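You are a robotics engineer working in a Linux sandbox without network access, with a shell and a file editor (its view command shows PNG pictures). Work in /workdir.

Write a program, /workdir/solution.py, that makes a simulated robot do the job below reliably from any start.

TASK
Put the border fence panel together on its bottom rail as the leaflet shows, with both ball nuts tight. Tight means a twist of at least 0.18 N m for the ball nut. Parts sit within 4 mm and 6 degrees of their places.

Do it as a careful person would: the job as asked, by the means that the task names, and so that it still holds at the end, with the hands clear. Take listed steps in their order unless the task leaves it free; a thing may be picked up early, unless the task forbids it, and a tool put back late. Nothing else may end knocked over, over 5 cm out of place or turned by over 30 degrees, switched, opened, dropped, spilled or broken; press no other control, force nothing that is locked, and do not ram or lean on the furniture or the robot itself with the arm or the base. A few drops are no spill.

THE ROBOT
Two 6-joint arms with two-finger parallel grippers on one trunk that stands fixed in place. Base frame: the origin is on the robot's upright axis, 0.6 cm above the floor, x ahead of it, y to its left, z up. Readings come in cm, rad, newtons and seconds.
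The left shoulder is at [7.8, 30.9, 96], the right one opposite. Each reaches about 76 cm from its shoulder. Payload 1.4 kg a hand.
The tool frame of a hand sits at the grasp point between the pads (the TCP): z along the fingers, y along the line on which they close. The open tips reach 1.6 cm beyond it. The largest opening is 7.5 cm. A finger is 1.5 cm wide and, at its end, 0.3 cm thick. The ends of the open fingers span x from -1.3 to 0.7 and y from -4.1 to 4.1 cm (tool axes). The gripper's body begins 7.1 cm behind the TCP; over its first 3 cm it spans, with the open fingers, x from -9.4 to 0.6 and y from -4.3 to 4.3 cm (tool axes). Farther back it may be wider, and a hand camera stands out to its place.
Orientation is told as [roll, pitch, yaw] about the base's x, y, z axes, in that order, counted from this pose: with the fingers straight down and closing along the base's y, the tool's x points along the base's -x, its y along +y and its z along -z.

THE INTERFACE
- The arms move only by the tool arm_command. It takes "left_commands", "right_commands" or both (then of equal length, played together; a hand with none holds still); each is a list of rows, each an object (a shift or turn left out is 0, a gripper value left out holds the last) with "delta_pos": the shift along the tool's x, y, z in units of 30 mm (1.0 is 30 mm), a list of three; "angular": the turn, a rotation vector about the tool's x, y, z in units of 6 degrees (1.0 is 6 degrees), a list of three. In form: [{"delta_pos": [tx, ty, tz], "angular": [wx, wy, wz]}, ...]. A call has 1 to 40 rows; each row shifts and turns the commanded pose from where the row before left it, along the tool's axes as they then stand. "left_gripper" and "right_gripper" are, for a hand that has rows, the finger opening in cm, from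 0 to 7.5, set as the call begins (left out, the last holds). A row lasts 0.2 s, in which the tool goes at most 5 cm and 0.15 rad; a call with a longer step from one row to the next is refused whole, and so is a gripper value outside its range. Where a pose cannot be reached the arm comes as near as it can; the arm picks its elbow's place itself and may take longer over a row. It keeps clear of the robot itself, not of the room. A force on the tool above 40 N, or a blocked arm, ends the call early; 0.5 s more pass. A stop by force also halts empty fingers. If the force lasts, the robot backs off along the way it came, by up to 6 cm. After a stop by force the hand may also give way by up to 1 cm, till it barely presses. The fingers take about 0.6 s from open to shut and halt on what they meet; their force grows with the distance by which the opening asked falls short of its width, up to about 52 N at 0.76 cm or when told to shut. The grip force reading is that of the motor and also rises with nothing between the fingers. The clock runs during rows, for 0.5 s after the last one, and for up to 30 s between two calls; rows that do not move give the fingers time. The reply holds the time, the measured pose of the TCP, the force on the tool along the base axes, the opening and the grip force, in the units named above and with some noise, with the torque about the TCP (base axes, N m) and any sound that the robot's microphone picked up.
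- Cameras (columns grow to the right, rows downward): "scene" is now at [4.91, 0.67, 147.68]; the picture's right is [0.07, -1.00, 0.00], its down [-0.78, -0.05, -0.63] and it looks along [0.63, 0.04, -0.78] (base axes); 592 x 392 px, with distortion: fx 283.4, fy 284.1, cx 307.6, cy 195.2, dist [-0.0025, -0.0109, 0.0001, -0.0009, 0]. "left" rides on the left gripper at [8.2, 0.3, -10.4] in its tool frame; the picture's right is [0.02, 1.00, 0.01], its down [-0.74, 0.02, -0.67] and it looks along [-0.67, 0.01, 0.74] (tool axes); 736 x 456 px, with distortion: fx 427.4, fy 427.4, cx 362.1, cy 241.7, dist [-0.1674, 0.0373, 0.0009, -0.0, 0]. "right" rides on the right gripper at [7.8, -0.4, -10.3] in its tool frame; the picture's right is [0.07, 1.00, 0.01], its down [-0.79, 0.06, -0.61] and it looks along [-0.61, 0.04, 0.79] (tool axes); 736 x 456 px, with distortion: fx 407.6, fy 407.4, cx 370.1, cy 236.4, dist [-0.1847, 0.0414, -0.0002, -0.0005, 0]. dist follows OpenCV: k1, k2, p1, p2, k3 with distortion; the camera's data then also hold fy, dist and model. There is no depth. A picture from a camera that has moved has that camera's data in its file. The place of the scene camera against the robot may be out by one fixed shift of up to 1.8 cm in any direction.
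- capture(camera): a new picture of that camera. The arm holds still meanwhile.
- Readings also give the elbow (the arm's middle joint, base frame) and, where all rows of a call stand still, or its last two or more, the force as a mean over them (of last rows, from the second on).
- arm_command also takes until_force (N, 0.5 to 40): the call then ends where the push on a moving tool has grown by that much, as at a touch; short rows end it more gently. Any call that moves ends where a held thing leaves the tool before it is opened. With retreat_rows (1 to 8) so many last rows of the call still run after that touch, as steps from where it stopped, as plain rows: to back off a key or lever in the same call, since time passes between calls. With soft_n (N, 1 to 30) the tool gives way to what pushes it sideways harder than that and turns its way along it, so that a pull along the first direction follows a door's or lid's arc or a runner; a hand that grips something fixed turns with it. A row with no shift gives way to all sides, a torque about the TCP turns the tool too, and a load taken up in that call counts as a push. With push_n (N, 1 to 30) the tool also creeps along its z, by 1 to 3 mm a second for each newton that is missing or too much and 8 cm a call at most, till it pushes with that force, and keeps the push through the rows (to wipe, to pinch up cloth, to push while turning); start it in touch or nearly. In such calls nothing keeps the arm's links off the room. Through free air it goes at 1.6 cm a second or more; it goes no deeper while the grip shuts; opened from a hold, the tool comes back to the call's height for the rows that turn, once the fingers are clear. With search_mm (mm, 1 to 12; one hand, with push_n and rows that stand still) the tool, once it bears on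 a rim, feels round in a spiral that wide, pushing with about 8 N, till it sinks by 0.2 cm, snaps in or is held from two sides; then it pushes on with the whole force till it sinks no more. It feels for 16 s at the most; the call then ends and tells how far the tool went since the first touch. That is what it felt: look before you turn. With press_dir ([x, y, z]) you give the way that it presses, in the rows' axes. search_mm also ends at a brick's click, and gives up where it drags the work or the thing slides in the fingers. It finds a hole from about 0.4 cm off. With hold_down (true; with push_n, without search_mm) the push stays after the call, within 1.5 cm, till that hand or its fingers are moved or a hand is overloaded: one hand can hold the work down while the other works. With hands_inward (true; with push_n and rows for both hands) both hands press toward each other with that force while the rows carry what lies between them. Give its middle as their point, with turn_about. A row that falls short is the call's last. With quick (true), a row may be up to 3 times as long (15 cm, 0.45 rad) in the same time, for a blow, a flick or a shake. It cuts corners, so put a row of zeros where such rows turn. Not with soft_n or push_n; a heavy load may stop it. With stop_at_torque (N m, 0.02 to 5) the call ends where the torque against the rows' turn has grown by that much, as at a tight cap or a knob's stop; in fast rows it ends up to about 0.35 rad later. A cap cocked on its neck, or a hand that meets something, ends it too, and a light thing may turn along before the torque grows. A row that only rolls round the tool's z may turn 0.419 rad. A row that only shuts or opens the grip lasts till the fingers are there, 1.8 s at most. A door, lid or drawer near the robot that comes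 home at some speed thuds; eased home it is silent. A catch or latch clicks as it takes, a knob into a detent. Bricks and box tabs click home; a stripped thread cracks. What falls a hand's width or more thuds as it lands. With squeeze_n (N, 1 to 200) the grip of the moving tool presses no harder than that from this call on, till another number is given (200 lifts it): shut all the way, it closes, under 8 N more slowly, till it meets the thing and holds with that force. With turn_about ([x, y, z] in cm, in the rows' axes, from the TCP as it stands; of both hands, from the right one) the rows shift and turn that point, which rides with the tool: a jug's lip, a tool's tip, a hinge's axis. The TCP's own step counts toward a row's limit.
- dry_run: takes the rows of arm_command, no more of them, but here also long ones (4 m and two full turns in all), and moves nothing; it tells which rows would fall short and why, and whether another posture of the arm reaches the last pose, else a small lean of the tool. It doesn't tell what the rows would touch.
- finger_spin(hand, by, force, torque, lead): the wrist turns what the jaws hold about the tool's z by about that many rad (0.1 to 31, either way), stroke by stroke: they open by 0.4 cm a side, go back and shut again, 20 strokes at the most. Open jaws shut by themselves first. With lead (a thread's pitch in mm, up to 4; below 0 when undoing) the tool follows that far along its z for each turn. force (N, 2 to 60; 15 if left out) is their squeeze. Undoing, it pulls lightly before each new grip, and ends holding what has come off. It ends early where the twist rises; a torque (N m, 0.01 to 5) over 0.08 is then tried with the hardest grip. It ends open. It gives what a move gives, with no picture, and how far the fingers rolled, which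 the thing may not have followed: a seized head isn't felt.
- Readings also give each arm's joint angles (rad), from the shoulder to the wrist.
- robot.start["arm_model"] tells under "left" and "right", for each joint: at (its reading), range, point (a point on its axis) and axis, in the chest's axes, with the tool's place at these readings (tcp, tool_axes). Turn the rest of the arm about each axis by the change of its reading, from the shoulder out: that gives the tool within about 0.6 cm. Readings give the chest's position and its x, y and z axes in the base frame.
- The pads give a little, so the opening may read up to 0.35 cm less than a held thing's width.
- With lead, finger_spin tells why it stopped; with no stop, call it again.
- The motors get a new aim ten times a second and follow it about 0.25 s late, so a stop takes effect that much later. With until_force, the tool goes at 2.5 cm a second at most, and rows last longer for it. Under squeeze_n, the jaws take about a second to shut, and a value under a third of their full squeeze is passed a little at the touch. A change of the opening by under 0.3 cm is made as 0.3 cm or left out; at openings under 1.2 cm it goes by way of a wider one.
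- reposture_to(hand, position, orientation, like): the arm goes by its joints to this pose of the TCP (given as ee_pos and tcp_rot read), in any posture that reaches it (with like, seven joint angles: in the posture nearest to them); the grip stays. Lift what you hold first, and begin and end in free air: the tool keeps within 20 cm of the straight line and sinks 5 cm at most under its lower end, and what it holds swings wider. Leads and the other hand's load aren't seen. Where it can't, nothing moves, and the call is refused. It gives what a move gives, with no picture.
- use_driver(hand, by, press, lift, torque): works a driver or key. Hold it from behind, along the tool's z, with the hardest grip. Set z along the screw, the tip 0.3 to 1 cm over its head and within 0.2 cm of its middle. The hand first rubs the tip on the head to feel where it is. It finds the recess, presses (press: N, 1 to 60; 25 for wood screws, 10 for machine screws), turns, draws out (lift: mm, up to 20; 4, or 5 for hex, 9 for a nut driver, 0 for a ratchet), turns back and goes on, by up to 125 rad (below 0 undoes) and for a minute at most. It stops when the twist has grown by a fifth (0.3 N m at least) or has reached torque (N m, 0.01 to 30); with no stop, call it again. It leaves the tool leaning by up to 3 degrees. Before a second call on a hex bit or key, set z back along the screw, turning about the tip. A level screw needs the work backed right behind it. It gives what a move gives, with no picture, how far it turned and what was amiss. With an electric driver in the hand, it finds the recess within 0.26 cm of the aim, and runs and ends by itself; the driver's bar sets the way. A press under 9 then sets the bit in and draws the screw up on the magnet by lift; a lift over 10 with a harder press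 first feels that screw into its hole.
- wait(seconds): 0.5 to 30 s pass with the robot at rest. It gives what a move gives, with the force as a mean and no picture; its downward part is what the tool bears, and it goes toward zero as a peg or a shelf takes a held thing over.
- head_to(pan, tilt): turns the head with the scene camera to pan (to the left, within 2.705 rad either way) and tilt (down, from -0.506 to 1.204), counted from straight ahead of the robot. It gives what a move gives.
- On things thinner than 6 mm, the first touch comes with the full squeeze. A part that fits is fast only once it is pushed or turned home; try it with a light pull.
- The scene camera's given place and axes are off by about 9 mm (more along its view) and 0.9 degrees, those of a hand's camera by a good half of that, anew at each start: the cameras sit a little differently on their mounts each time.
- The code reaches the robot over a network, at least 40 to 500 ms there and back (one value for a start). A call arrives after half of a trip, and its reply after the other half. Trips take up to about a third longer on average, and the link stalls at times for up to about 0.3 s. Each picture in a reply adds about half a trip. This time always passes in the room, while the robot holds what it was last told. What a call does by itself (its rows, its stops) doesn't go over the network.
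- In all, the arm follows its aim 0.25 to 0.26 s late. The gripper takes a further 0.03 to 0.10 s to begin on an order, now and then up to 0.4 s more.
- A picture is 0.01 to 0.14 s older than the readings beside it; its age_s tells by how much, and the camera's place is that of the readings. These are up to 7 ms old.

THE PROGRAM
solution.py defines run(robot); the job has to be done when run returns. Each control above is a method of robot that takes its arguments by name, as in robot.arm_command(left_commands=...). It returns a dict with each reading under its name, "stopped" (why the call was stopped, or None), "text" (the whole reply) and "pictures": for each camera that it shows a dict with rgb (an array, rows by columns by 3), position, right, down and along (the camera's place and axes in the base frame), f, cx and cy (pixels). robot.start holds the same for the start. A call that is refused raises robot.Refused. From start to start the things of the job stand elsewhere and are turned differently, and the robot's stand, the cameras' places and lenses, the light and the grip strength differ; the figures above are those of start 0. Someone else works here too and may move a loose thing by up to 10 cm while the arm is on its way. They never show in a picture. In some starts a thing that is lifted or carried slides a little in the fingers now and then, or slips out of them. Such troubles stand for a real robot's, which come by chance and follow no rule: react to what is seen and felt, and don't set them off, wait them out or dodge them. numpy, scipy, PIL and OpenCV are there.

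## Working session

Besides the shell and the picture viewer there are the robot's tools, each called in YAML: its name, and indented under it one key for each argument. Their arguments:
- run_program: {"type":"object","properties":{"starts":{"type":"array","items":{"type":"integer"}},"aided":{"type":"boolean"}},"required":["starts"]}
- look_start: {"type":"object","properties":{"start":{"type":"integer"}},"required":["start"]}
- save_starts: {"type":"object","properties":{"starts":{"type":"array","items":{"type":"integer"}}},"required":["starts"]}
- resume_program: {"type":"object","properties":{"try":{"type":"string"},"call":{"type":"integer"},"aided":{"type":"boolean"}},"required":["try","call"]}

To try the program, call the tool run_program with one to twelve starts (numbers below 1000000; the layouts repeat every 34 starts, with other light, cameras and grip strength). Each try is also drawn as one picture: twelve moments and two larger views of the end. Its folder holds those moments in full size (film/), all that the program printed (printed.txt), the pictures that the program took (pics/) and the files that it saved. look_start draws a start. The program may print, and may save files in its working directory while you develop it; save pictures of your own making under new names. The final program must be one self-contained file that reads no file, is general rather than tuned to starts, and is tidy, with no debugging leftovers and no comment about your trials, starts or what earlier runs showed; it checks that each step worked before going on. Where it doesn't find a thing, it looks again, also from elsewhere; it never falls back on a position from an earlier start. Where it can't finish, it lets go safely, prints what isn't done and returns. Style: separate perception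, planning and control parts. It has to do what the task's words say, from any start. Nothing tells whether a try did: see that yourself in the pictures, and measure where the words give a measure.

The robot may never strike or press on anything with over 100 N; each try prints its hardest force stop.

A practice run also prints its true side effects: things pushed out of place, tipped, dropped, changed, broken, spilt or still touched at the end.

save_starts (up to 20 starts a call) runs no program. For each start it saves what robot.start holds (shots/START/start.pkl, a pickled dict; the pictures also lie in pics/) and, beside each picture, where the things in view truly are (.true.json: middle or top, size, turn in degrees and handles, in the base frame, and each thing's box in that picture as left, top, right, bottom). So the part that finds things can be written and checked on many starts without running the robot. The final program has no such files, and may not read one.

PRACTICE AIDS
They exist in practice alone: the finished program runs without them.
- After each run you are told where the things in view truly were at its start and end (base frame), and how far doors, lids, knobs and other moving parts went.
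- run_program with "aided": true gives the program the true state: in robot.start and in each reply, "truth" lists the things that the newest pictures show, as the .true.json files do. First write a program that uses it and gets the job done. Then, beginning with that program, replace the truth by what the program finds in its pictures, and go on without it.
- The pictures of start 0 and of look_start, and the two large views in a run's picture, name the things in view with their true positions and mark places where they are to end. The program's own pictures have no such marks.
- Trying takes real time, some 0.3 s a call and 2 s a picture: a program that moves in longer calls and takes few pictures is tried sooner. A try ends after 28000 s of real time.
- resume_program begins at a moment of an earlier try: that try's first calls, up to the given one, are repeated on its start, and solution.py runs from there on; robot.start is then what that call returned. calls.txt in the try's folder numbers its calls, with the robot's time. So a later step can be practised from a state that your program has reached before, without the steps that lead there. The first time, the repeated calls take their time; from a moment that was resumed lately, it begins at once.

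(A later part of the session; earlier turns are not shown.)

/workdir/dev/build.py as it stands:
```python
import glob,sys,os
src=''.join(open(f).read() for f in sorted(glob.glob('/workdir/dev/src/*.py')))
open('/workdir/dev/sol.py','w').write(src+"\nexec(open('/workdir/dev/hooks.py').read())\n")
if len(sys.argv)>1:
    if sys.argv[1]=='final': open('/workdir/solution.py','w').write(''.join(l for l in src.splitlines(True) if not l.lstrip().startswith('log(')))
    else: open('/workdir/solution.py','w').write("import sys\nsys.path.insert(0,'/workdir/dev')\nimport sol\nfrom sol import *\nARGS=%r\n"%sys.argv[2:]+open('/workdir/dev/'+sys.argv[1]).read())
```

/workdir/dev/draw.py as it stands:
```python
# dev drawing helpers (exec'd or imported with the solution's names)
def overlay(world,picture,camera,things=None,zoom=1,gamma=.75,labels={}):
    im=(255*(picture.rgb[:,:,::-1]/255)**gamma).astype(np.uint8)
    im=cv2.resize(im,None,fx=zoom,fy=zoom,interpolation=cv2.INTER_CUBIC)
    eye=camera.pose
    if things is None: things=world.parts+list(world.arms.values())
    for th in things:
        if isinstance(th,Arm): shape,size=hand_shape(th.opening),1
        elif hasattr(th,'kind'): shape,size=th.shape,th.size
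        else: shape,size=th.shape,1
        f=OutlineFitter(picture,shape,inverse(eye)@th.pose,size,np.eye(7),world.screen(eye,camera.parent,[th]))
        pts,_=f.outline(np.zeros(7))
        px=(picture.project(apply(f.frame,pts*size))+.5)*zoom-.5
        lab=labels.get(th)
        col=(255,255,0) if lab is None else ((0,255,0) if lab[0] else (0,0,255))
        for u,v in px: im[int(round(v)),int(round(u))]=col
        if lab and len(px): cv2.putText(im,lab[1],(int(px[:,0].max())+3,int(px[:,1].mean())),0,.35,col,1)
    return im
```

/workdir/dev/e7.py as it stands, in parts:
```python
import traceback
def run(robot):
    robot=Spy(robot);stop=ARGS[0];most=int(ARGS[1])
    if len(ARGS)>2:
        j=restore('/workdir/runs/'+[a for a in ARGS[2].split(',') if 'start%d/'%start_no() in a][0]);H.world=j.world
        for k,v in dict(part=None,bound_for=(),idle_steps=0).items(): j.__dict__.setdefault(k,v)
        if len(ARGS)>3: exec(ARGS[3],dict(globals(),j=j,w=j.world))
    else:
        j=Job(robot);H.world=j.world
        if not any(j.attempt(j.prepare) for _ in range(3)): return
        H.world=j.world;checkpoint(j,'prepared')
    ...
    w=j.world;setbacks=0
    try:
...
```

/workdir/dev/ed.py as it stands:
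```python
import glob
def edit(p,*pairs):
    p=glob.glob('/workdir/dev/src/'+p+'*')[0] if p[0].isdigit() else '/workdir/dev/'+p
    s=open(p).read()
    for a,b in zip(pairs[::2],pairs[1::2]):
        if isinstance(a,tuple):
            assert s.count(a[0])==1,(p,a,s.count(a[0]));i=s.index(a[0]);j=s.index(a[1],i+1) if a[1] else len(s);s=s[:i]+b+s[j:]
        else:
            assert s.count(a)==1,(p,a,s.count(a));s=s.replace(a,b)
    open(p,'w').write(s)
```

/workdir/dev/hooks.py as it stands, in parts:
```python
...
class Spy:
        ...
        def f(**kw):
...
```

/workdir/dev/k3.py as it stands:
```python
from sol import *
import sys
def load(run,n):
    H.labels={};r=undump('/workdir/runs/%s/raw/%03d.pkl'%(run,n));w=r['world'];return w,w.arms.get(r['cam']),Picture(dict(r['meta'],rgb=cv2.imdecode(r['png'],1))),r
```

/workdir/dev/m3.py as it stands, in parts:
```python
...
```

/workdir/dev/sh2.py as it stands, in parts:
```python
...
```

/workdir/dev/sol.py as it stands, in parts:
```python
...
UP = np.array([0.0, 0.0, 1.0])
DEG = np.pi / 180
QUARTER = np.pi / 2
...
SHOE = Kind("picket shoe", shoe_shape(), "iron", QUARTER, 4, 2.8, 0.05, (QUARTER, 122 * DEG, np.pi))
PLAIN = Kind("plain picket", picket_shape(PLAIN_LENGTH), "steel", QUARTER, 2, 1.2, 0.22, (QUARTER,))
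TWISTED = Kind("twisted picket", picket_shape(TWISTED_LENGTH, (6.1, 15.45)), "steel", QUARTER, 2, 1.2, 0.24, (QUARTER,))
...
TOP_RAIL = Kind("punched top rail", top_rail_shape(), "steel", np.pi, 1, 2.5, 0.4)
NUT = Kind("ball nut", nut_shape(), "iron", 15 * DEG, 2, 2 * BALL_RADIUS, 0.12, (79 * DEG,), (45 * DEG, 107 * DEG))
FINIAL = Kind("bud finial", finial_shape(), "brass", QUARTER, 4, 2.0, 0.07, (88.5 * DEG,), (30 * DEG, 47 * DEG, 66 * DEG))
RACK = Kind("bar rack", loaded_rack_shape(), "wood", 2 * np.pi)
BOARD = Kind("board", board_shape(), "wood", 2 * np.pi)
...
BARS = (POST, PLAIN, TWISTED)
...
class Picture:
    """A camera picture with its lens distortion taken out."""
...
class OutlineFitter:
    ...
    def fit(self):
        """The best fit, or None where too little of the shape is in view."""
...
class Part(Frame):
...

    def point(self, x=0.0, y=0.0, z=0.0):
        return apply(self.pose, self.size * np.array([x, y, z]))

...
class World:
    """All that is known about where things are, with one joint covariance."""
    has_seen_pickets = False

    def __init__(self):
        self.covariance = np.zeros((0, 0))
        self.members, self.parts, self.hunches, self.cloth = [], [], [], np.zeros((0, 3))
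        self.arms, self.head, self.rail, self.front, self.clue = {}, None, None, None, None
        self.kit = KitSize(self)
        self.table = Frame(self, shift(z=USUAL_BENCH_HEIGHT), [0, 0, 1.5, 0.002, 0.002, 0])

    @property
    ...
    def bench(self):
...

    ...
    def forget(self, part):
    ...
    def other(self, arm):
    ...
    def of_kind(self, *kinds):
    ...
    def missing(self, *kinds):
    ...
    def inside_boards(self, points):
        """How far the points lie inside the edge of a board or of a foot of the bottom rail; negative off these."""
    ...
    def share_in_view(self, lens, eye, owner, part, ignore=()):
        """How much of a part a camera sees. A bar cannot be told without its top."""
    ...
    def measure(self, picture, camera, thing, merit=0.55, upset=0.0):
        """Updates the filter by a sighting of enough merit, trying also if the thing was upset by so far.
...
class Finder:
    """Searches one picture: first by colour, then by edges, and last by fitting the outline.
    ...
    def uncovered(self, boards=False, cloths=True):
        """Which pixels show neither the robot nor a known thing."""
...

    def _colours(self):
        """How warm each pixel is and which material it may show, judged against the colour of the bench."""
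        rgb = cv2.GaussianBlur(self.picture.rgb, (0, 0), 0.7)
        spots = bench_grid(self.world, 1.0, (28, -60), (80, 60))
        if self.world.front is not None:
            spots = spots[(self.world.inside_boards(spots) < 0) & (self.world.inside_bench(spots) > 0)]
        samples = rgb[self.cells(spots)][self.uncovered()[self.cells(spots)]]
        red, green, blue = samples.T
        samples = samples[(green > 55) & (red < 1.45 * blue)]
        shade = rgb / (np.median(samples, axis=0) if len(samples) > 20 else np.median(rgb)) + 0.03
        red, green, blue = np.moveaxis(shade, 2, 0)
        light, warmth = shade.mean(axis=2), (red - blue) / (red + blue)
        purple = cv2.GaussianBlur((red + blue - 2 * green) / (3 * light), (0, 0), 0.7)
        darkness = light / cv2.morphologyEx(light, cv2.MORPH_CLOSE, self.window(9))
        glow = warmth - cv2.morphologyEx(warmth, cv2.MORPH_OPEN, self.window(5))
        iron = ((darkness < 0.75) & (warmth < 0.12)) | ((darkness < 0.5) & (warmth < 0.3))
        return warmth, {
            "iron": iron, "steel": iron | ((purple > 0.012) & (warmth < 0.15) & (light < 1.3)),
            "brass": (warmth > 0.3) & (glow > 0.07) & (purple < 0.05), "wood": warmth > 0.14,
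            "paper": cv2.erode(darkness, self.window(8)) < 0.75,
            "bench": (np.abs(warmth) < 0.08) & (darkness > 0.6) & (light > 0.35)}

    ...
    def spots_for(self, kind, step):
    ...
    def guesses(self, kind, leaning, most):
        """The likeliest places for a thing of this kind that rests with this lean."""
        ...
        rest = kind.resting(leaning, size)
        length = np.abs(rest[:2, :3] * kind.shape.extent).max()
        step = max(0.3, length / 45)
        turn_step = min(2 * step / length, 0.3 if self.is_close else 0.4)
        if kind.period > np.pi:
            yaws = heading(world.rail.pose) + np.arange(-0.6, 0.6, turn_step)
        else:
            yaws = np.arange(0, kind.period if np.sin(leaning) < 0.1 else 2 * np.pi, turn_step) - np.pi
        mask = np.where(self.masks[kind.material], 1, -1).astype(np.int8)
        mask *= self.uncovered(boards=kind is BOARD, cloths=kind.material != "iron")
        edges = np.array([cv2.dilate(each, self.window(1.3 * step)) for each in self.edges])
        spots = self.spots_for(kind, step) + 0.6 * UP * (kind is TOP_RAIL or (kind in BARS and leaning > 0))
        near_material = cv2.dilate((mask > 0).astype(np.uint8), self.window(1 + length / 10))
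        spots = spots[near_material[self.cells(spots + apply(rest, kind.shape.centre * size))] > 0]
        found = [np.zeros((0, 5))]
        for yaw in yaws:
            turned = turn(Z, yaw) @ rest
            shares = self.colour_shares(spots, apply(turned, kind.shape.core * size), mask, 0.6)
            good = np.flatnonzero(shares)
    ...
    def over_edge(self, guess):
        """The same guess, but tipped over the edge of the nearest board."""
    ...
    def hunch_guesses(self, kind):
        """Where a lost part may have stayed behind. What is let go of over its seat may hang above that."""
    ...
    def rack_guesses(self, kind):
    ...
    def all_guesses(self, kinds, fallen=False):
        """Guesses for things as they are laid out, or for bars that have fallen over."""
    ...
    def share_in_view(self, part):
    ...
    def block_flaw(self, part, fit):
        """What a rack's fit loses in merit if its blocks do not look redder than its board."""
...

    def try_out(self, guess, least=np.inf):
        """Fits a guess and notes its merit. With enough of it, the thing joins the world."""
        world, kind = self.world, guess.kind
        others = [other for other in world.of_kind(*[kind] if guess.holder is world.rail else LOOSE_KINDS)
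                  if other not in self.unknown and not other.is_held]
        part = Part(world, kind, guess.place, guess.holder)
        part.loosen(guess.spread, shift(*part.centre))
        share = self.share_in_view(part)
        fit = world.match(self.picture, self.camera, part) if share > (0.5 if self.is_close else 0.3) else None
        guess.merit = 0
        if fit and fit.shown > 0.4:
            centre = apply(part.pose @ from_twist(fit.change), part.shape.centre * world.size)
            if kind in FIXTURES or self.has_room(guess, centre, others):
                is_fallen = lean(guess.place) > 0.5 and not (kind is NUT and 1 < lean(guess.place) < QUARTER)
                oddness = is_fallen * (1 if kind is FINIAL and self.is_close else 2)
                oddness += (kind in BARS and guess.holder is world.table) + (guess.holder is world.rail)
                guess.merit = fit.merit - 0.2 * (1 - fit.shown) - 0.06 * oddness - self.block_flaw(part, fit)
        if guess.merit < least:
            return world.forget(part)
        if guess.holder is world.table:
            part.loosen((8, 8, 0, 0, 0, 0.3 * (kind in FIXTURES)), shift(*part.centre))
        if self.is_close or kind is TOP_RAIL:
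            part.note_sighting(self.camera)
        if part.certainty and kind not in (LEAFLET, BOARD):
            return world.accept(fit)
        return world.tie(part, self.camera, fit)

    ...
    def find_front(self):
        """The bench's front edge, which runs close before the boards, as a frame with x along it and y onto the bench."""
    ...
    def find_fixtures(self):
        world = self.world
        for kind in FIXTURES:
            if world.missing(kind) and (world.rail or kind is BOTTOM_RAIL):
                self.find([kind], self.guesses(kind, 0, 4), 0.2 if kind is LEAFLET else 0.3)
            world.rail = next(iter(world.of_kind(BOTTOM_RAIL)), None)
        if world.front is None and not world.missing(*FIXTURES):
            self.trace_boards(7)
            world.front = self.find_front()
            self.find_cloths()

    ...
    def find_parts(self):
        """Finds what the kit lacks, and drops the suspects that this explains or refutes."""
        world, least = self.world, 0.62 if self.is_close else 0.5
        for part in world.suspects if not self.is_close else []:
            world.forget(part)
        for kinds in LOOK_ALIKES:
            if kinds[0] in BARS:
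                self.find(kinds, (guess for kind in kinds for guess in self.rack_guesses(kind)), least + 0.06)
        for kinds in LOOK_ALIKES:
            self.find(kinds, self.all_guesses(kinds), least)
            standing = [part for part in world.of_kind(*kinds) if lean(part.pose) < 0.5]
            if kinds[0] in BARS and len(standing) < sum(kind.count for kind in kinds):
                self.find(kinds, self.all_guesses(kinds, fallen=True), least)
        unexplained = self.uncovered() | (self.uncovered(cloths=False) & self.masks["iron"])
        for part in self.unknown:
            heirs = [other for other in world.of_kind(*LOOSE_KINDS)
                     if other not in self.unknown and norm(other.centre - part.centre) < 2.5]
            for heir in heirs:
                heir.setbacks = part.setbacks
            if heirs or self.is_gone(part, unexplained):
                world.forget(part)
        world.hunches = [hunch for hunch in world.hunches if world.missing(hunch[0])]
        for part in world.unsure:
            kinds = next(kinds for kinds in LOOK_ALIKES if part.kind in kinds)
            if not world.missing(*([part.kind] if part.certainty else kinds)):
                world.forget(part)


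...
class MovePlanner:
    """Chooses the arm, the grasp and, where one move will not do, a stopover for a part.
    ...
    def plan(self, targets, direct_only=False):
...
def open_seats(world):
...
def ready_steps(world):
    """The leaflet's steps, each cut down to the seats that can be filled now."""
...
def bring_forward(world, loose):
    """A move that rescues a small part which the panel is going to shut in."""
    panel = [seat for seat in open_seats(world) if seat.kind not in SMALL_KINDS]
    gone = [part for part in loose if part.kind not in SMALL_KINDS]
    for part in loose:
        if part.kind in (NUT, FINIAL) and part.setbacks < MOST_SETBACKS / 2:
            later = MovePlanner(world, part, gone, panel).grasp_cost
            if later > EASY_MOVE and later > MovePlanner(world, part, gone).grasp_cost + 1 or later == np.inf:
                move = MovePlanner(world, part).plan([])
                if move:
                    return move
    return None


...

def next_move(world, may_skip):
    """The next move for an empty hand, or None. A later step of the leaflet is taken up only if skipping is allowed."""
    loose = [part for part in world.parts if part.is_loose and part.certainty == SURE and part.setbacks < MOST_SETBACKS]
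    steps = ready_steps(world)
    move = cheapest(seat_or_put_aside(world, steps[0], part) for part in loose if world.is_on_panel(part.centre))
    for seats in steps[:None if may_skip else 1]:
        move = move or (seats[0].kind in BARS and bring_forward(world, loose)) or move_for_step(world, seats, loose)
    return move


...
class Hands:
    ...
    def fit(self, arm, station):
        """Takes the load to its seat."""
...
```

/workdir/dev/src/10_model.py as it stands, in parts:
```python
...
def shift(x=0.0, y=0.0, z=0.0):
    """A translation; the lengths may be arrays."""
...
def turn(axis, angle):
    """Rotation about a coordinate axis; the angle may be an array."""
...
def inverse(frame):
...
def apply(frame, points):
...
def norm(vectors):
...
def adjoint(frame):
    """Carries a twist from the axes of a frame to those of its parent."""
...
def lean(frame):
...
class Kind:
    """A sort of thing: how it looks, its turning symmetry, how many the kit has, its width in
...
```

```bash
cd /workdir/dev; export OMP_NUM_THREADS=1; cat g1.py; (time python3 g1.py 0 1 9 11 > ../tmp/g1_before.txt) 2>&1 | grep real; cut -c1-300 ../tmp/g1_before.txt; python3 - <<'E'
from ed import edit
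edit('10','''BOTTOM_RAIL = Kind(''','''BAR_LEANS = (QUARTER,), (28 * DEG, 50 * DEG, 74 * DEG, 106 * DEG)
BOTTOM_RAIL = Kind(''','''0.22, (QUARTER,))''','''0.22, *BAR_LEANS)''','''0.24, (QUARTER,))''','''0.24, *BAR_LEANS)''','''0.15, (QUARTER,))''','''0.15, *BAR_LEANS)''')
edit('40','''    def uncovered(self, boards=False, cloths=True):
        """Which pixels show neither the robot nor a known thing."""
        world, eye, mask = self.world, self.camera.pose, self.picture.valid.astype(np.uint8)
        solids = [apply(part.pose, solid * part.size) for part in world.parts if part not in self.unknown
''','''    def uncovered(self, boards=False, cloths=True, blocks=True):
        """Which pixels show neither the robot nor a known thing."""
        world, eye, mask = self.world, self.camera.pose, self.picture.valid.astype(np.uint8)
        known = [part for part in world.parts if part not in self.unknown and (blocks or part.kind is not RACK)]
        solids = [apply(part.pose, solid * part.size) for part in known
''','''    def guesses(self, kind, leaning, most):
        """The likeliest places for a thing of this kind that rests with this lean."""
''','''    def guesses(self, kind, leaning, most, lift=0.0):
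        """The likeliest places for a thing of this kind that rests with this lean, so high over bench or board."""
''','''cloths=kind.material != "iron")''','''cloths=kind.material != "iron", blocks=not is_fallen_bar(kind, rest))''',
'''        spots = self.spots_for(kind, step) + 0.6 * UP * (kind is TOP_RAIL or (kind in BARS and leaning > 0))
''','''        spots = self.spots_for(kind, step) + lift * UP
''',('''    def all_guesses(''','''    def share_in_view('''),'''    def all_guesses(self, kinds):
        for kind in kinds:
            may_lie = kind not in BARS and (self.is_close or kind is not SHOE)
            for leaning in (0, *(kind.leans + kind.props) * may_lie):
                for guess in self.guesses(kind, leaning, 2 + 2 * kind.count, 0.6 * (kind is TOP_RAIL)):
                    yield guess
                    if kind is SHOE and not leaning and abs(self.world.inside_boards(guess.place[:3, 3])) < 2:
                        yield self.over_edge(guess)
            yield from self.hunch_guesses(kind) + (self.rack_guesses(kind) if kind in BARS else [])

    def fallen_guesses(self, kinds):
        """A bar that has fallen lies flat, or across the rack's blocks or the rail, or with one end propped up."""
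        for kind in kinds:
            for leaning, lift in [(QUARTER, 0.6), (QUARTER, 3.2), *itertools.product(kind.props, [0])]:
                yield from self.guesses(kind, leaning, 3, lift)

''','''        """Whether a thing with this middle keeps out of the other parts, and out of the rack's blocks."""
''','''        """Whether a thing with this middle keeps out of the other parts, and out of the rack's blocks."""
        if is_fallen_bar(guess.kind, guess.place):
            return all(norm(centre - other.centre) > 1.2 for other in others)
''','''self.all_guesses(kinds, fallen=True)''','''self.fallen_guesses(kinds)''','''@dataclass
class Guess:''','''def is_fallen_bar(kind, place):
    return kind in BARS and lean(place) > 0.3


@dataclass
class Guess:''','''if lean(part.pose) < 0.5]''','''if not is_fallen_bar(part.kind, part.pose)]''','''is_fallen = lean(guess.place) > 0.5 and''','''is_fallen = lean(guess.place) > 0.45 and''')
E
python3 build.py;  (time python3 g1.py 0 1 9 11 > ../tmp/g1_after.txt) 2>&1 | grep real; cut -c1-300 ../tmp/g1_after.txt; python3 m3.py 056_start110 plain 49 50 51 52 56 58 60 61 | cut -c1-300
```

```text
import sys
from rawlib import *
def scene_of(st):
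    if os.path.exists(f'/workdir/runs/020_start{st}'):
        w,pic,_,_=raw(f'020_start{st}/',0) if 0 else raw2(f'/workdir/runs/020_start{st}')
        w0=w;w=World();s=pickle.load(open(f'/workdir/shots/{st}/start.pkl','rb'))
        for h in SIDES: w.arms[h]=Arm(w,h,s,s['pictures'][h]);w.arms[h].joints=w.arms[h].command=w0.arms[h].joints
    else:
        s=pickle.load(open(f'/workdir/shots/{st}/start.pkl','rb'));w=World()
        for h in SIDES: w.arms[h]=Arm(w,h,s,s['pictures'][h])
        pic=Picture(s['pictures']['scene'])
    w.head=Frame(w,pic.told_pose,[1.1,1.1,1.3,.01,.01,.01]);return w,pic
def raw2(d):
    d=undump(d+'/raw/000.pkl');m=dict(d['meta']);m['rgb']=cv2.imdecode(d['png'],1);return d['world'],Picture(m),0,0
def scene_world(st):
    w,pic=scene_of(st)
    t=time.time();f=Finder(w,pic,w.head);f.find_fixtures();t1=time.time()
    if w.rail and not os.environ.get('FIX'): f.find_parts()
    return w,pic,f,(t1-t,time.time()-t1)
if __name__=='__main__':
  ims=[]
  for st in map(int,sys.argv[1:]):
    H.labels={};w,pic,f,ts=scene_world(st);tr=saved_truth(st);r=[t for t in tr if t['name']=='bottom rail'][0]
    out=[]
    if w.rail:
        off=np.array(r['centre'])-w.rail.centre;used=set()
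        for t in tr if not os.environ.get('FIX') else []:
            p=min(w.of_kind(BOTTOM_RAIL,*LOOSE_KINDS),key=lambda p:norm(p.centre+off-t['centre']));dd=norm(p.centre+off-t['centre'])
            if dd>2.5: out.append('MISS %s %s'%(t['name'].split()[-1],np.round(t['centre'][:2])))
            else:
                used.add(p)
                if p.kind.name!=t['name']: out.append('%s as %s'%(t['name'],p.kind.name))
                elif abs(lean(p.pose)/DEG-t['tilt'])>25: out.append('%s lean %.0f'%(t['name'],lean(p.pose)/DEG))
        out+=['+%s%s %s'%(p.kind.name.split()[-1],'' if p.kind in FIXTURES else p.centre[:2].round(),H.labels[p][1]) for p in w.parts if p not in used and p.kind not in FIXTURES]
    print(st,'%.0f+%.0fs k %.3f/%.3f'%(*ts,w.size,r['size'][0]/32),'; '.join(out),flush=True)
    im=overlay(w,pic,w.head,things=w.parts,zoom=2,labels=H.labels)
    for lo,hi in w.cloth_boxes(): cv2.line(im,*[tuple((2*f.pixels(np.array([lo[0]+1.2,y,w.bench]))).astype(int)) for y in(lo[1],hi[1])],(255,0,255))
    if getattr(w,'front',None) is not None: cv2.line(im,*[tuple((2*f.pixels(apply(w.front,(x,0,0)))).astype(int)) for x in(-50,50)],(0,255,255))
    im=im[60:660,100:1100].copy();cv2.putText(im,str(st),(5,25),0,.8,(0,255,255),2);ims.append(im)
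  n=2 if len(ims)<7 else 3
  while len(ims)%n: ims.append(ims[0]*0)
  im=np.vstack([np.hstack(ims[i:i+n]) for i in range(0,len(ims),n)])
  cv2.imwrite('/workdir/tmp/a.png',im if n==2 else cv2.resize(im,None,fx=.66,fy=.66,interpolation=cv2.INTER_AREA))
real	0m37.260s
0 3+5s k 1.006/0.988 MISS picket [50. 31.]; twisted picket as plain picket; twisted picket as plain picket; +picket[51. 33.] 0.71/1; +nut[ 66. -21.] 0.93/0; +nut[ 35. -33.] 0.97/0; +shoe[ 83. -59.] 0.73/0
1 4+6s k 1.047/1.034 picket shoe as ball nut; +nut[ 33. -14.] 0.95/0; +nut[55. -6.] 0.96/0; +shoe[ 57. -19.] 0.74/2
9 3+6s k 1.006/1.028 twisted picket as plain picket; +nut[ 37. -44.] 0.98/0; +nut[ 63. -36.] 0.88/0; +shoe[ 72. -41.] 0.57/0
11 3+5s k 0.957/0.938 twisted picket as plain picket; bud finial lean 66; picket shoe as ball nut; MISS picket [55. 27.]; bud finial lean 47; plain picket as twisted picket; MISS finial [ 57. -21.]; MISS rail [ 51. -28.]; +picket[57. 27.] 0.78/22; +rail[77.  5.] 0.78/1; +finial[54. 34.] 0.79/6; +nut
real	0m37.245s
0 3+5s k 1.006/0.988 MISS picket [50. 31.]; twisted picket as plain picket; twisted picket as plain picket; +picket[51. 33.] 0.71/1; +nut[ 66. -21.] 0.93/0; +nut[ 35. -33.] 0.97/0; +shoe[ 83. -59.] 0.73/0
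1 4+6s k 1.047/1.034 picket shoe as ball nut; +nut[ 33. -14.] 0.95/0; +nut[55. -6.] 0.96/0; +shoe[ 57. -19.] 0.74/2
9 3+6s k 1.006/1.028 twisted picket as plain picket; +nut[ 37. -44.] 0.98/0; +nut[ 63. -36.] 0.88/0; +shoe[ 72. -41.] 0.57/0
11 3+5s k 0.957/0.938 twisted picket as plain picket; bud finial lean 66; picket shoe as ball nut; MISS picket [55. 27.]; bud finial lean 47; plain picket as twisted picket; MISS finial [ 57. -21.]; MISS rail [ 51. -28.]; +picket[57. 27.] 0.78/22; +rail[77.  5.] 0.78/1; +finial[54. 34.] 0.79/6; +nut
49 scene 16.9s [([45.8, 34.5, 85.8], 0, 4, 2, '0.98/1'), ([64.8, 4.8, 75.8], 90, 4, 0, '0.88/4')] [([42.4, 42.7, 79.2], 90, 95.0)]
50 scene 20.6s [([45.8, 34.5, 85.8], 0, 4, 2, '0.98/1'), ([62.7, 4.2, 77.9], 74, 0, 0, '0.90/4')] [([42.4, 42.7, 79.2], 90, 95.0)]
51 left 5.4s [([45.8, 34.5, 85.8], 0, 4, 2, 0), ([64.6, 4.8, 75.8], 89, -36, 0, 0)] [([42.4, 42.7, 79.2], 90, 95.0)]
52 left 30.5s [([45.8, 34.5, 85.8], 0, 4, 2, '0.77/0'), ([64.6, 4.8, 75.8], 90, -18, 0, 0)] [([42.4, 42.7, 79.2], 90, 95.0)]
56 left 17.9s [([45.8, 34.5, 85.8], 0, 5, 2, '0.81/2'), ([64.6, 4.8, 75.8], 90, -39, 0, 0), ([42.1, 42.7, 79.3], 89, -23, 1, '0.92/0')] [([42.4, 42.7, 79.2], 90, 95.0)]
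58 left 35.6s [([45.8, 34.5, 85.8], 0, 5, 2, '0.79/6'), ([64.7, 4.8, 75.8], 90, 36, 0, 0)] [([42.4, 42.7, 79.2], 90, 95.0)]
60 left 31.8s [([45.8, 34.5, 85.8], 0, 5, 2, '0.85/1'), ([64.7, 4.8, 75.8], 90, 39, 0, 0)] [([42.4, 42.7, 79.2], 90, 95.0)]
61 left 14.3s [([45.9, 34.5, 85.8], 0, 5, 2, '0.74/2'), ([64.7, 4.8, 75.8], 90, -4, 0, 0)] [([42.4, 42.7, 79.2], 90, 95.0)]
```

```bash
cd /workdir/dev; export OMP_NUM_THREADS=1; cat > q2.py <<'E'
# fallen bar guesses: q2.py run pics..
from k3 import *
for n in map(int,sys.argv[2:]):
    w,a,pic,r=load(sys.argv[1],n);cam=a.camera if a else w.head
    for p in w.suspects: w.forget(p)
    if a:
        for p in [w.rail]+w.of_kind(RACK,*BARS): w.measure(pic,cam,p,.68)
    t=time.time();f=Finder(w,pic,cam);gs=list(f.fallen_guesses([k for k in BARS if w.missing(k)]));t1=time.time()
    for g in gs: f.try_out(g)
    gs.sort(key=lambda g:-g.merit)
    print(n,r['cam'],len(gs),'%.0f+%.0fs'%(t1-t,time.time()-t1),' | '.join('%.2f %s %s l%.0f y%.0f'%(g.merit,g.kind.name[:2],apply(g.place,g.kind.shape.centre*w.size).round(0),lean(g.place)/DEG,np.arctan2(g.place[1,2],g.place[0,2])/DEG) for g in gs[:4]),[(t['centre'],t['tilt']) for t in r['truth'] if t['tilt']>15 and t['size'][2]>10])
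E
python3 q2.py 056_start110 49 51 52 56 60 61; python3 sh2.py 3 640 056_start110:49 056_start110:51 056_start110:52 056_start110:56 056_start110:60 056_start110:61
```

```text
49 scene 18 8+0s 0.69 pl [65.  5. 76.] l90 y-86 | 0.68 pl [63.  3. 78.] l106 y-71 | 0.63 pl [ 46. -55.  81.] l50 y123 | 0.52 pl [56. 21. 81.] l50 y-132 [([42.4, 42.7, 79.2], 90)]
51 left 18 2+0s 0.53 pl [42. 43. 79.] l90 y6 | 0.00 pl [45. 42. 77.] l90 y6 | 0.00 pl [43. 42. 77.] l90 y-172 | 0.00 pl [45. 42. 77.] l90 y-175 [([42.4, 42.7, 79.2], 90)]
52 left 18 16+0s 0.00 pl [67. -7. 76.] l90 y-22 | 0.00 pl [60. -4. 76.] l90 y159 | 0.00 pl [60. -4. 76.] l90 y-22 | 0.00 pl [60. -3. 78.] l90 y-25 [([42.4, 42.7, 79.2], 90)]
56 left 18 8+1s 0.64 pl [42. 43. 79.] l90 y6 | 0.41 pl [59. 19. 78.] l106 y-63 | 0.39 pl [39. 46. 82.] l50 y82 | 0.35 pl [43. 46. 82.] l50 y113 [([42.4, 42.7, 79.2], 90)]
60 left 18 14+0s 0.20 pl [66. -8. 76.] l90 y108 | 0.00 pl [67. -9. 76.] l90 y154 | 0.00 pl [ 66. -10.  76.] l90 y108 | 0.00 pl [54.  0. 78.] l90 y-58 [([42.4, 42.7, 79.2], 90)]
61 left 18 6+0s 0.61 pl [42. 43. 79.] l90 y-175 | 0.32 pl [43. 45. 82.] l50 y154 | 0.30 pl [41. 45. 82.] l50 y151 | 0.00 pl [43. 41. 77.] l90 y-177 [([42.4, 42.7, 79.2], 90)]
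```

View /workdir/tmp/a.png

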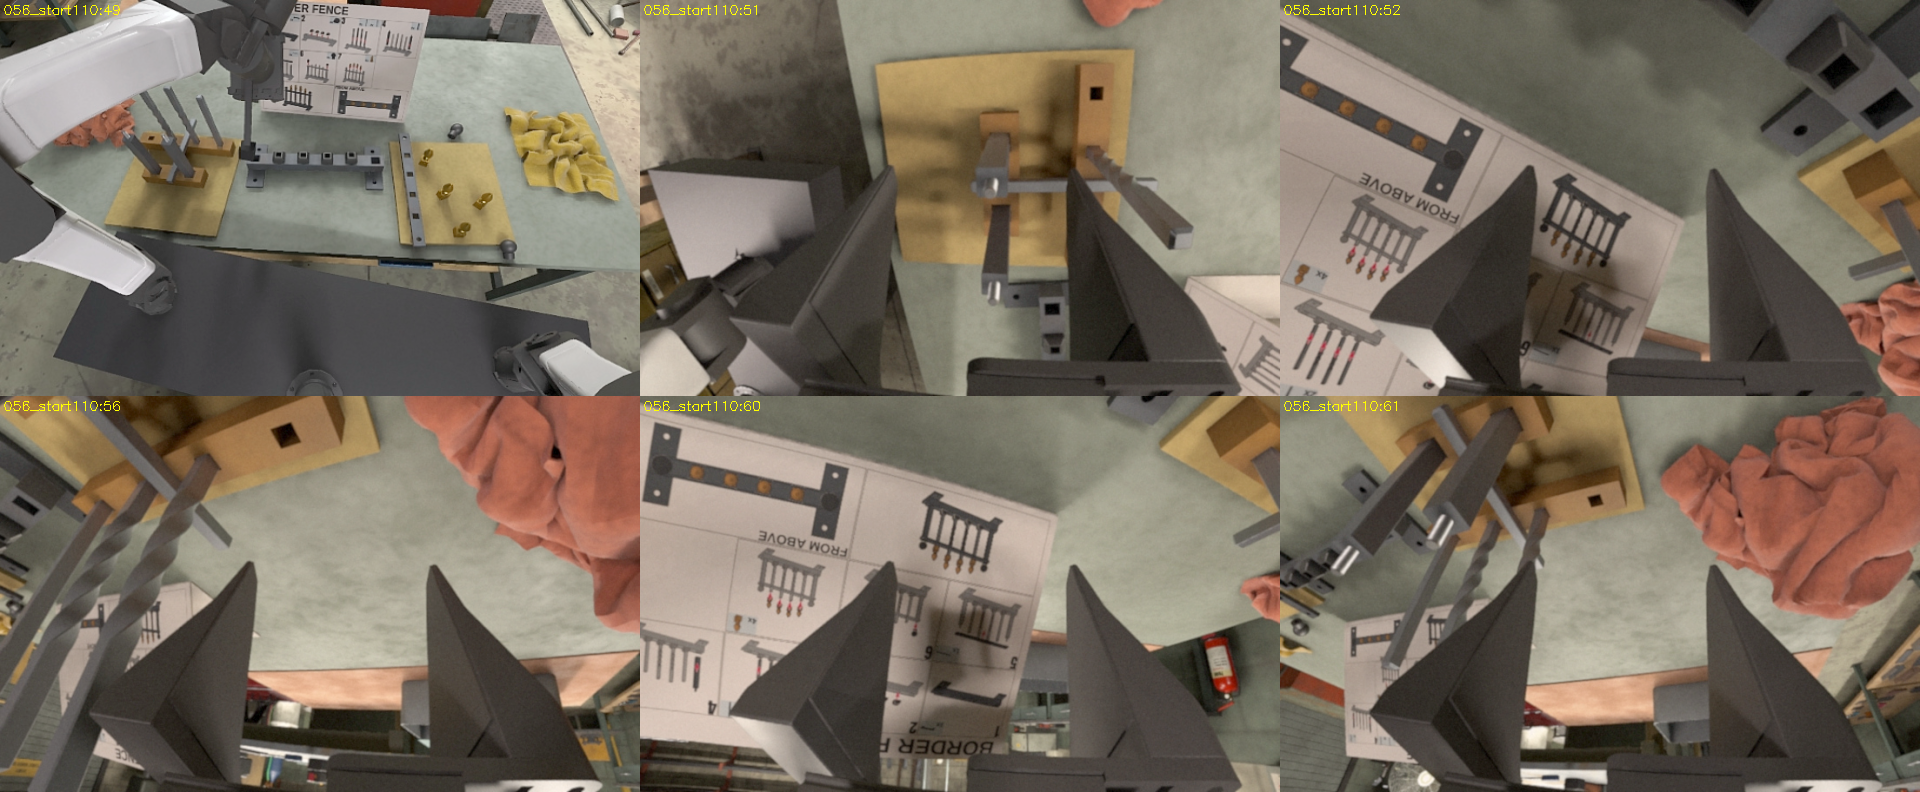

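```bash
cd /workdir/dev; export OMP_NUM_THREADS=1; python3 - <<'E'
from ed import edit
edit('40','''        mask = np.where(self.masks[kind.material], 1, -1).astype(np.int8)
        mask *= self.uncovered(boards=kind is BOARD, cloths=kind.material != "iron", blocks=not is_fallen_bar(kind, rest))
''','''        is_fallen = is_fallen_bar(kind, rest)
        mask = np.where(self.masks[kind.material] & (self.changed() if is_fallen else True), 1, -1).astype(np.int8)
        mask *= self.uncovered(boards=kind is BOARD, cloths=kind.material != "iron", blocks=not is_fallen)
''','''    def _colours(self):''','''    def changed(self):
        """Which pixels may show something that was not there when the head first saw the bench."""
        return self.is_close or norm(cv2.GaussianBlur(self.picture.rgb - self.world.first_sight, (0, 0), 1.0)) > 9

    def _colours(self):''','''                is_fallen = lean(guess.place) > 0.45 and not (kind is NUT and 1 < lean(guess.place) < QUARTER)
                oddness = is_fallen * (1 if kind is FINIAL and self.is_close else 2)
''','''                is_fallen = lean(guess.place) > 0.5 and not (kind is NUT and 1 < lean(guess.place) < QUARTER)
                oddness = is_fallen * (0 if kind in BARS else 1 if kind is FINIAL and self.is_close else 2)
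''','''            if kinds[0] in BARS and len(standing) <''','''            if kinds[0] in BARS and world.has_seen_pickets and len(standing) <''','''            world.front = self.find_front()
''','''            world.front, world.first_sight = self.find_front(), self.picture.rgb.astype(np.uint8)
''')
edit('30','''    has_seen_pickets = False
''','''    has_seen_pickets, first_sight = False, None
''','''    def point(self, x=0.0, y=0.0, z=0.0):''','''    def swap_ends(self):
        """Counts the other end of a picket, which looks the same, as its foot."""
        swap, change = shift(z=self.shape.extent[Z] * self.size) @ turn(Y, np.pi), np.eye(len(self.world.covariance))
        change[self.slot, self.slot] = adjoint(inverse(swap))
        self.local, self.world.covariance = self.local @ swap, change @ self.world.covariance @ change.T

    def point(self, x=0.0, y=0.0, z=0.0):''')
edit('53','''def next_move(world, may_skip):''','''def choose_foot(world, picket):
    """Of a fallen picket, that end counts as its foot which makes it easier to fit."""
    stations, costs = [each for seat in open_seats(world) if seat.kind is picket.kind for each in seat.stations(world)], []
    for _ in range(2):
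        picket.swap_ends()
        costs.append(getattr(MovePlanner(world, picket).plan(stations), "cost", np.inf))
    if costs[0] < costs[1]:
        picket.swap_ends()


def next_move(world, may_skip):''','''    steps = ready_steps(world)
    move =''','''    for part in loose:
        if part.kind in (PLAIN, TWISTED) and lean(part.pose) > 1:
            choose_foot(world, part)
    steps = ready_steps(world)
    move =''')
E
cat >> hooks.py <<'E'
_undump=undump
def undump(f):
    o=_undump(f);w=o.get('world') if isinstance(o,dict) else getattr(o[0],'world',None) if isinstance(o,tuple) else None
    if w and w.first_sight is None and w.front is not None:
        g=f.split('/raw/')[0].split('/ck_')[0]+'/raw/000.pkl'
        if os.path.exists(g): r=_undump(g);w.first_sight=Picture(dict(r['meta'],rgb=cv2.imdecode(r['png'],1))).rgb.astype(np.uint8)
    return o
E
python3 build.py; python3 q2.py 056_start110 49 50 51 56 61 63; grep -E "pic .* scene" ../runs/056_start110/log.txt | awk '{printf "%s:%s ",$1,$4}' | cut -c200-; ls ../runs/056_start110/ck_* | sed 's/.*ck_//' | sort -n | tr '\n' ' '
```

```text
49 scene 14 1+0s 0.75 pl [49. 41. 82.] l50 y-147 | 0.74 pl [40. 43. 79.] l74 y-165 | 0.70 pl [43. 41. 82.] l50 y-144 | 0.54 pl [39. 43. 79.] l90 y-175 [([42.4, 42.7, 79.2], 90)]
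50 scene 13 1+0s 0.77 pl [33. 40. 82.] l50 y-142 | 0.64 pl [49. 41. 82.] l50 y-147 | 0.64 pl [44. 42. 82.] l50 y-144 | 0.60 pl [43. 41. 85.] l28 y-109 [([42.4, 42.7, 79.2], 90)]
51 left 18 2+0s 0.65 pl [42. 43. 79.] l90 y6 | 0.00 pl [45. 42. 77.] l90 y6 | 0.00 pl [43. 42. 77.] l90 y-172 | 0.00 pl [45. 42. 77.] l90 y-175 [([42.4, 42.7, 79.2], 90)]
56 left 18 9+1s 0.76 pl [42. 43. 79.] l90 y6 | 0.53 pl [59. 19. 78.] l106 y-63 | 0.51 pl [39. 46. 82.] l50 y82 | 0.47 pl [43. 46. 82.] l50 y113 [([42.4, 42.7, 79.2], 90)]
61 left 18 6+0s 0.73 pl [42. 43. 79.] l90 y-175 | 0.44 pl [43. 45. 82.] l50 y154 | 0.42 pl [41. 45. 82.] l50 y151 | 0.00 pl [43. 41. 77.] l90 y-177 [([42.4, 42.7, 79.2], 90)]
63 left 18 14+0s 0.45 pl [61. -1. 78.] l74 y120 | 0.44 pl [63. -1. 84.] l28 y79 | 0.40 pl [61. 11. 78.] l106 y-60 | 0.36 pl [54. 27. 81.] l50 y179 [([42.4, 42.7, 79.2], 90)]
38 [514:139 [518:141 [520:142 
71.pkl 82.pkl 90.pkl 100.pkl 110.pkl 121.pkl 136.pkl 148.pkl 167.pkl 179.pkl 184.pkl 234.pkl 252.pkl 268.pkl 295.pkl 307.pkl 333.pkl 388.pkl 441.pkl 454.pkl 469.pkl 481.pkl 498.pkl 505.pkl 511.pkl 517.pkl 523.pkl 
```

```bash
cd /workdir/dev; export OMP_NUM_THREADS=1; python3 - <<'E'
from ed import edit
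edit('40',('''                is_fallen = lean(guess.place) > 0.5 and not''','''        if guess.merit < least:'''),'''                guess.merit = fit.merit - 0.2 * (1 - fit.shown) - 0.06 * self.oddness(guess) - self.block_flaw(part, fit)
''','''    def try_out(self''','''    def oddness(self, guess):
        """How unusual it is for a thing of its kind to rest so."""
        kind, leaning = guess.kind, lean(guess.place)
        oddness = int(guess.holder is self.world.rail)
        if kind in BARS:
            return oddness + (guess.holder is self.world.table) + 2 * (0.3 < leaning < 1)
        is_fallen = leaning > 0.5 and not (kind is NUT and 1 < leaning < QUARTER)
        return oddness + is_fallen * (1 if kind is FINIAL and self.is_close else 2)

    def try_out(self''')
E
python3 build.py e7.py top 10 056_start110/ck_184.pkl
```

```text
(no output)
```

resume_program:
  try: "056_start110"
  call: 184
  aided: true

```text
start 110: the program ran to its end; ended at 912 s after 217 calls; force stops 0; side effects: none; picture: runs/057_start110/film.png
truly, at the start (base frame, cm): bottom rail middle [46.4, 10.3, 76.4], turned -80.0 degrees; picket shoe middle [24.8, 42.3, 76.4], turned 7.0 degrees; plain picket middle [44.7, 52.4, 85.6], turned 100.0 degrees; bud finial middle [42.5, -29.5, 78.6], turned 57.0 degrees; picket shoe middle [62.2, 50.0, 75.4], turned -27.0 degrees; twisted picket middle [45.1, 46.4, 86.7], turned -81.0 degrees; bud finial middle [33.8, -24.7, 78.6], turned -82.0 degrees; picket shoe middle [28.0, 13.4, 75.4], turned 62.0 degrees; twisted picket middle [45.6, 40.4, 86.7], turned 95.0 degrees; bud finial middle [43.3, -20.9, 78.6], turned 123.0 degrees; picket shoe middle [28.5, 22.2, 75.4], turned 160.0 degrees;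 plain picket middle [46.1, 34.4, 85.6], turned 8.0 degrees; bud finial middle [52.6, -16.1, 78.6], turned 167.0 degrees; end post middle [35.2, 46.7, 84.8], turned 95.0 degrees; end post middle [35.9, 38.4, 84.8], turned -87.0 degrees; punched top rail middle [44.1, -13.1, 77.2], turned -169.0 degrees
truly, at the end (base frame, cm): bottom rail middle [46.4, 10.3, 76.4], turned -80.0 degrees; picket shoe middle [46.9, 7.4, 79.2], turned -170.0 degrees; plain picket middle [47.9, 1.7, 85.9], turned 99.0 degrees; bud finial middle [42.5, -29.5, 78.6], turned 57.0 degrees; picket shoe middle [48.0, 1.8, 79.2], turned -80.0 degrees; twisted picket middle [46.9, 7.5, 87.0], turned -80.0 degrees; bud finial middle [33.8, -24.7, 78.6], turned -82.0 degrees; picket shoe middle [44.9, 18.9, 79.2], turned 11.0 degrees; twisted picket middle [45.9, 13.2, 87.0], turned 100.0 degrees; bud finial middle [43.3, -20.9, 78.6], turned 123.0 degrees; picket shoe middle [45.9, 13.2, 79.2], turned 100.0 degrees; plain picket middle [44.8, 19.0, 85.9], turned 11.0 degrees; bud finial middle [52.6, -16.1, 78.6], turned 167.0 degrees; end post middle [49.0, -4.0, 85.2], turned 100.0 degrees; end post middle [43.8, 24.7, 85.2], turned -80.0 degrees; punched top rail middle [44.1, -13.1, 77.2], turned -169.0 degrees
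Setback: the left arm finds no way.
Setback: the left arm finds no way.
```

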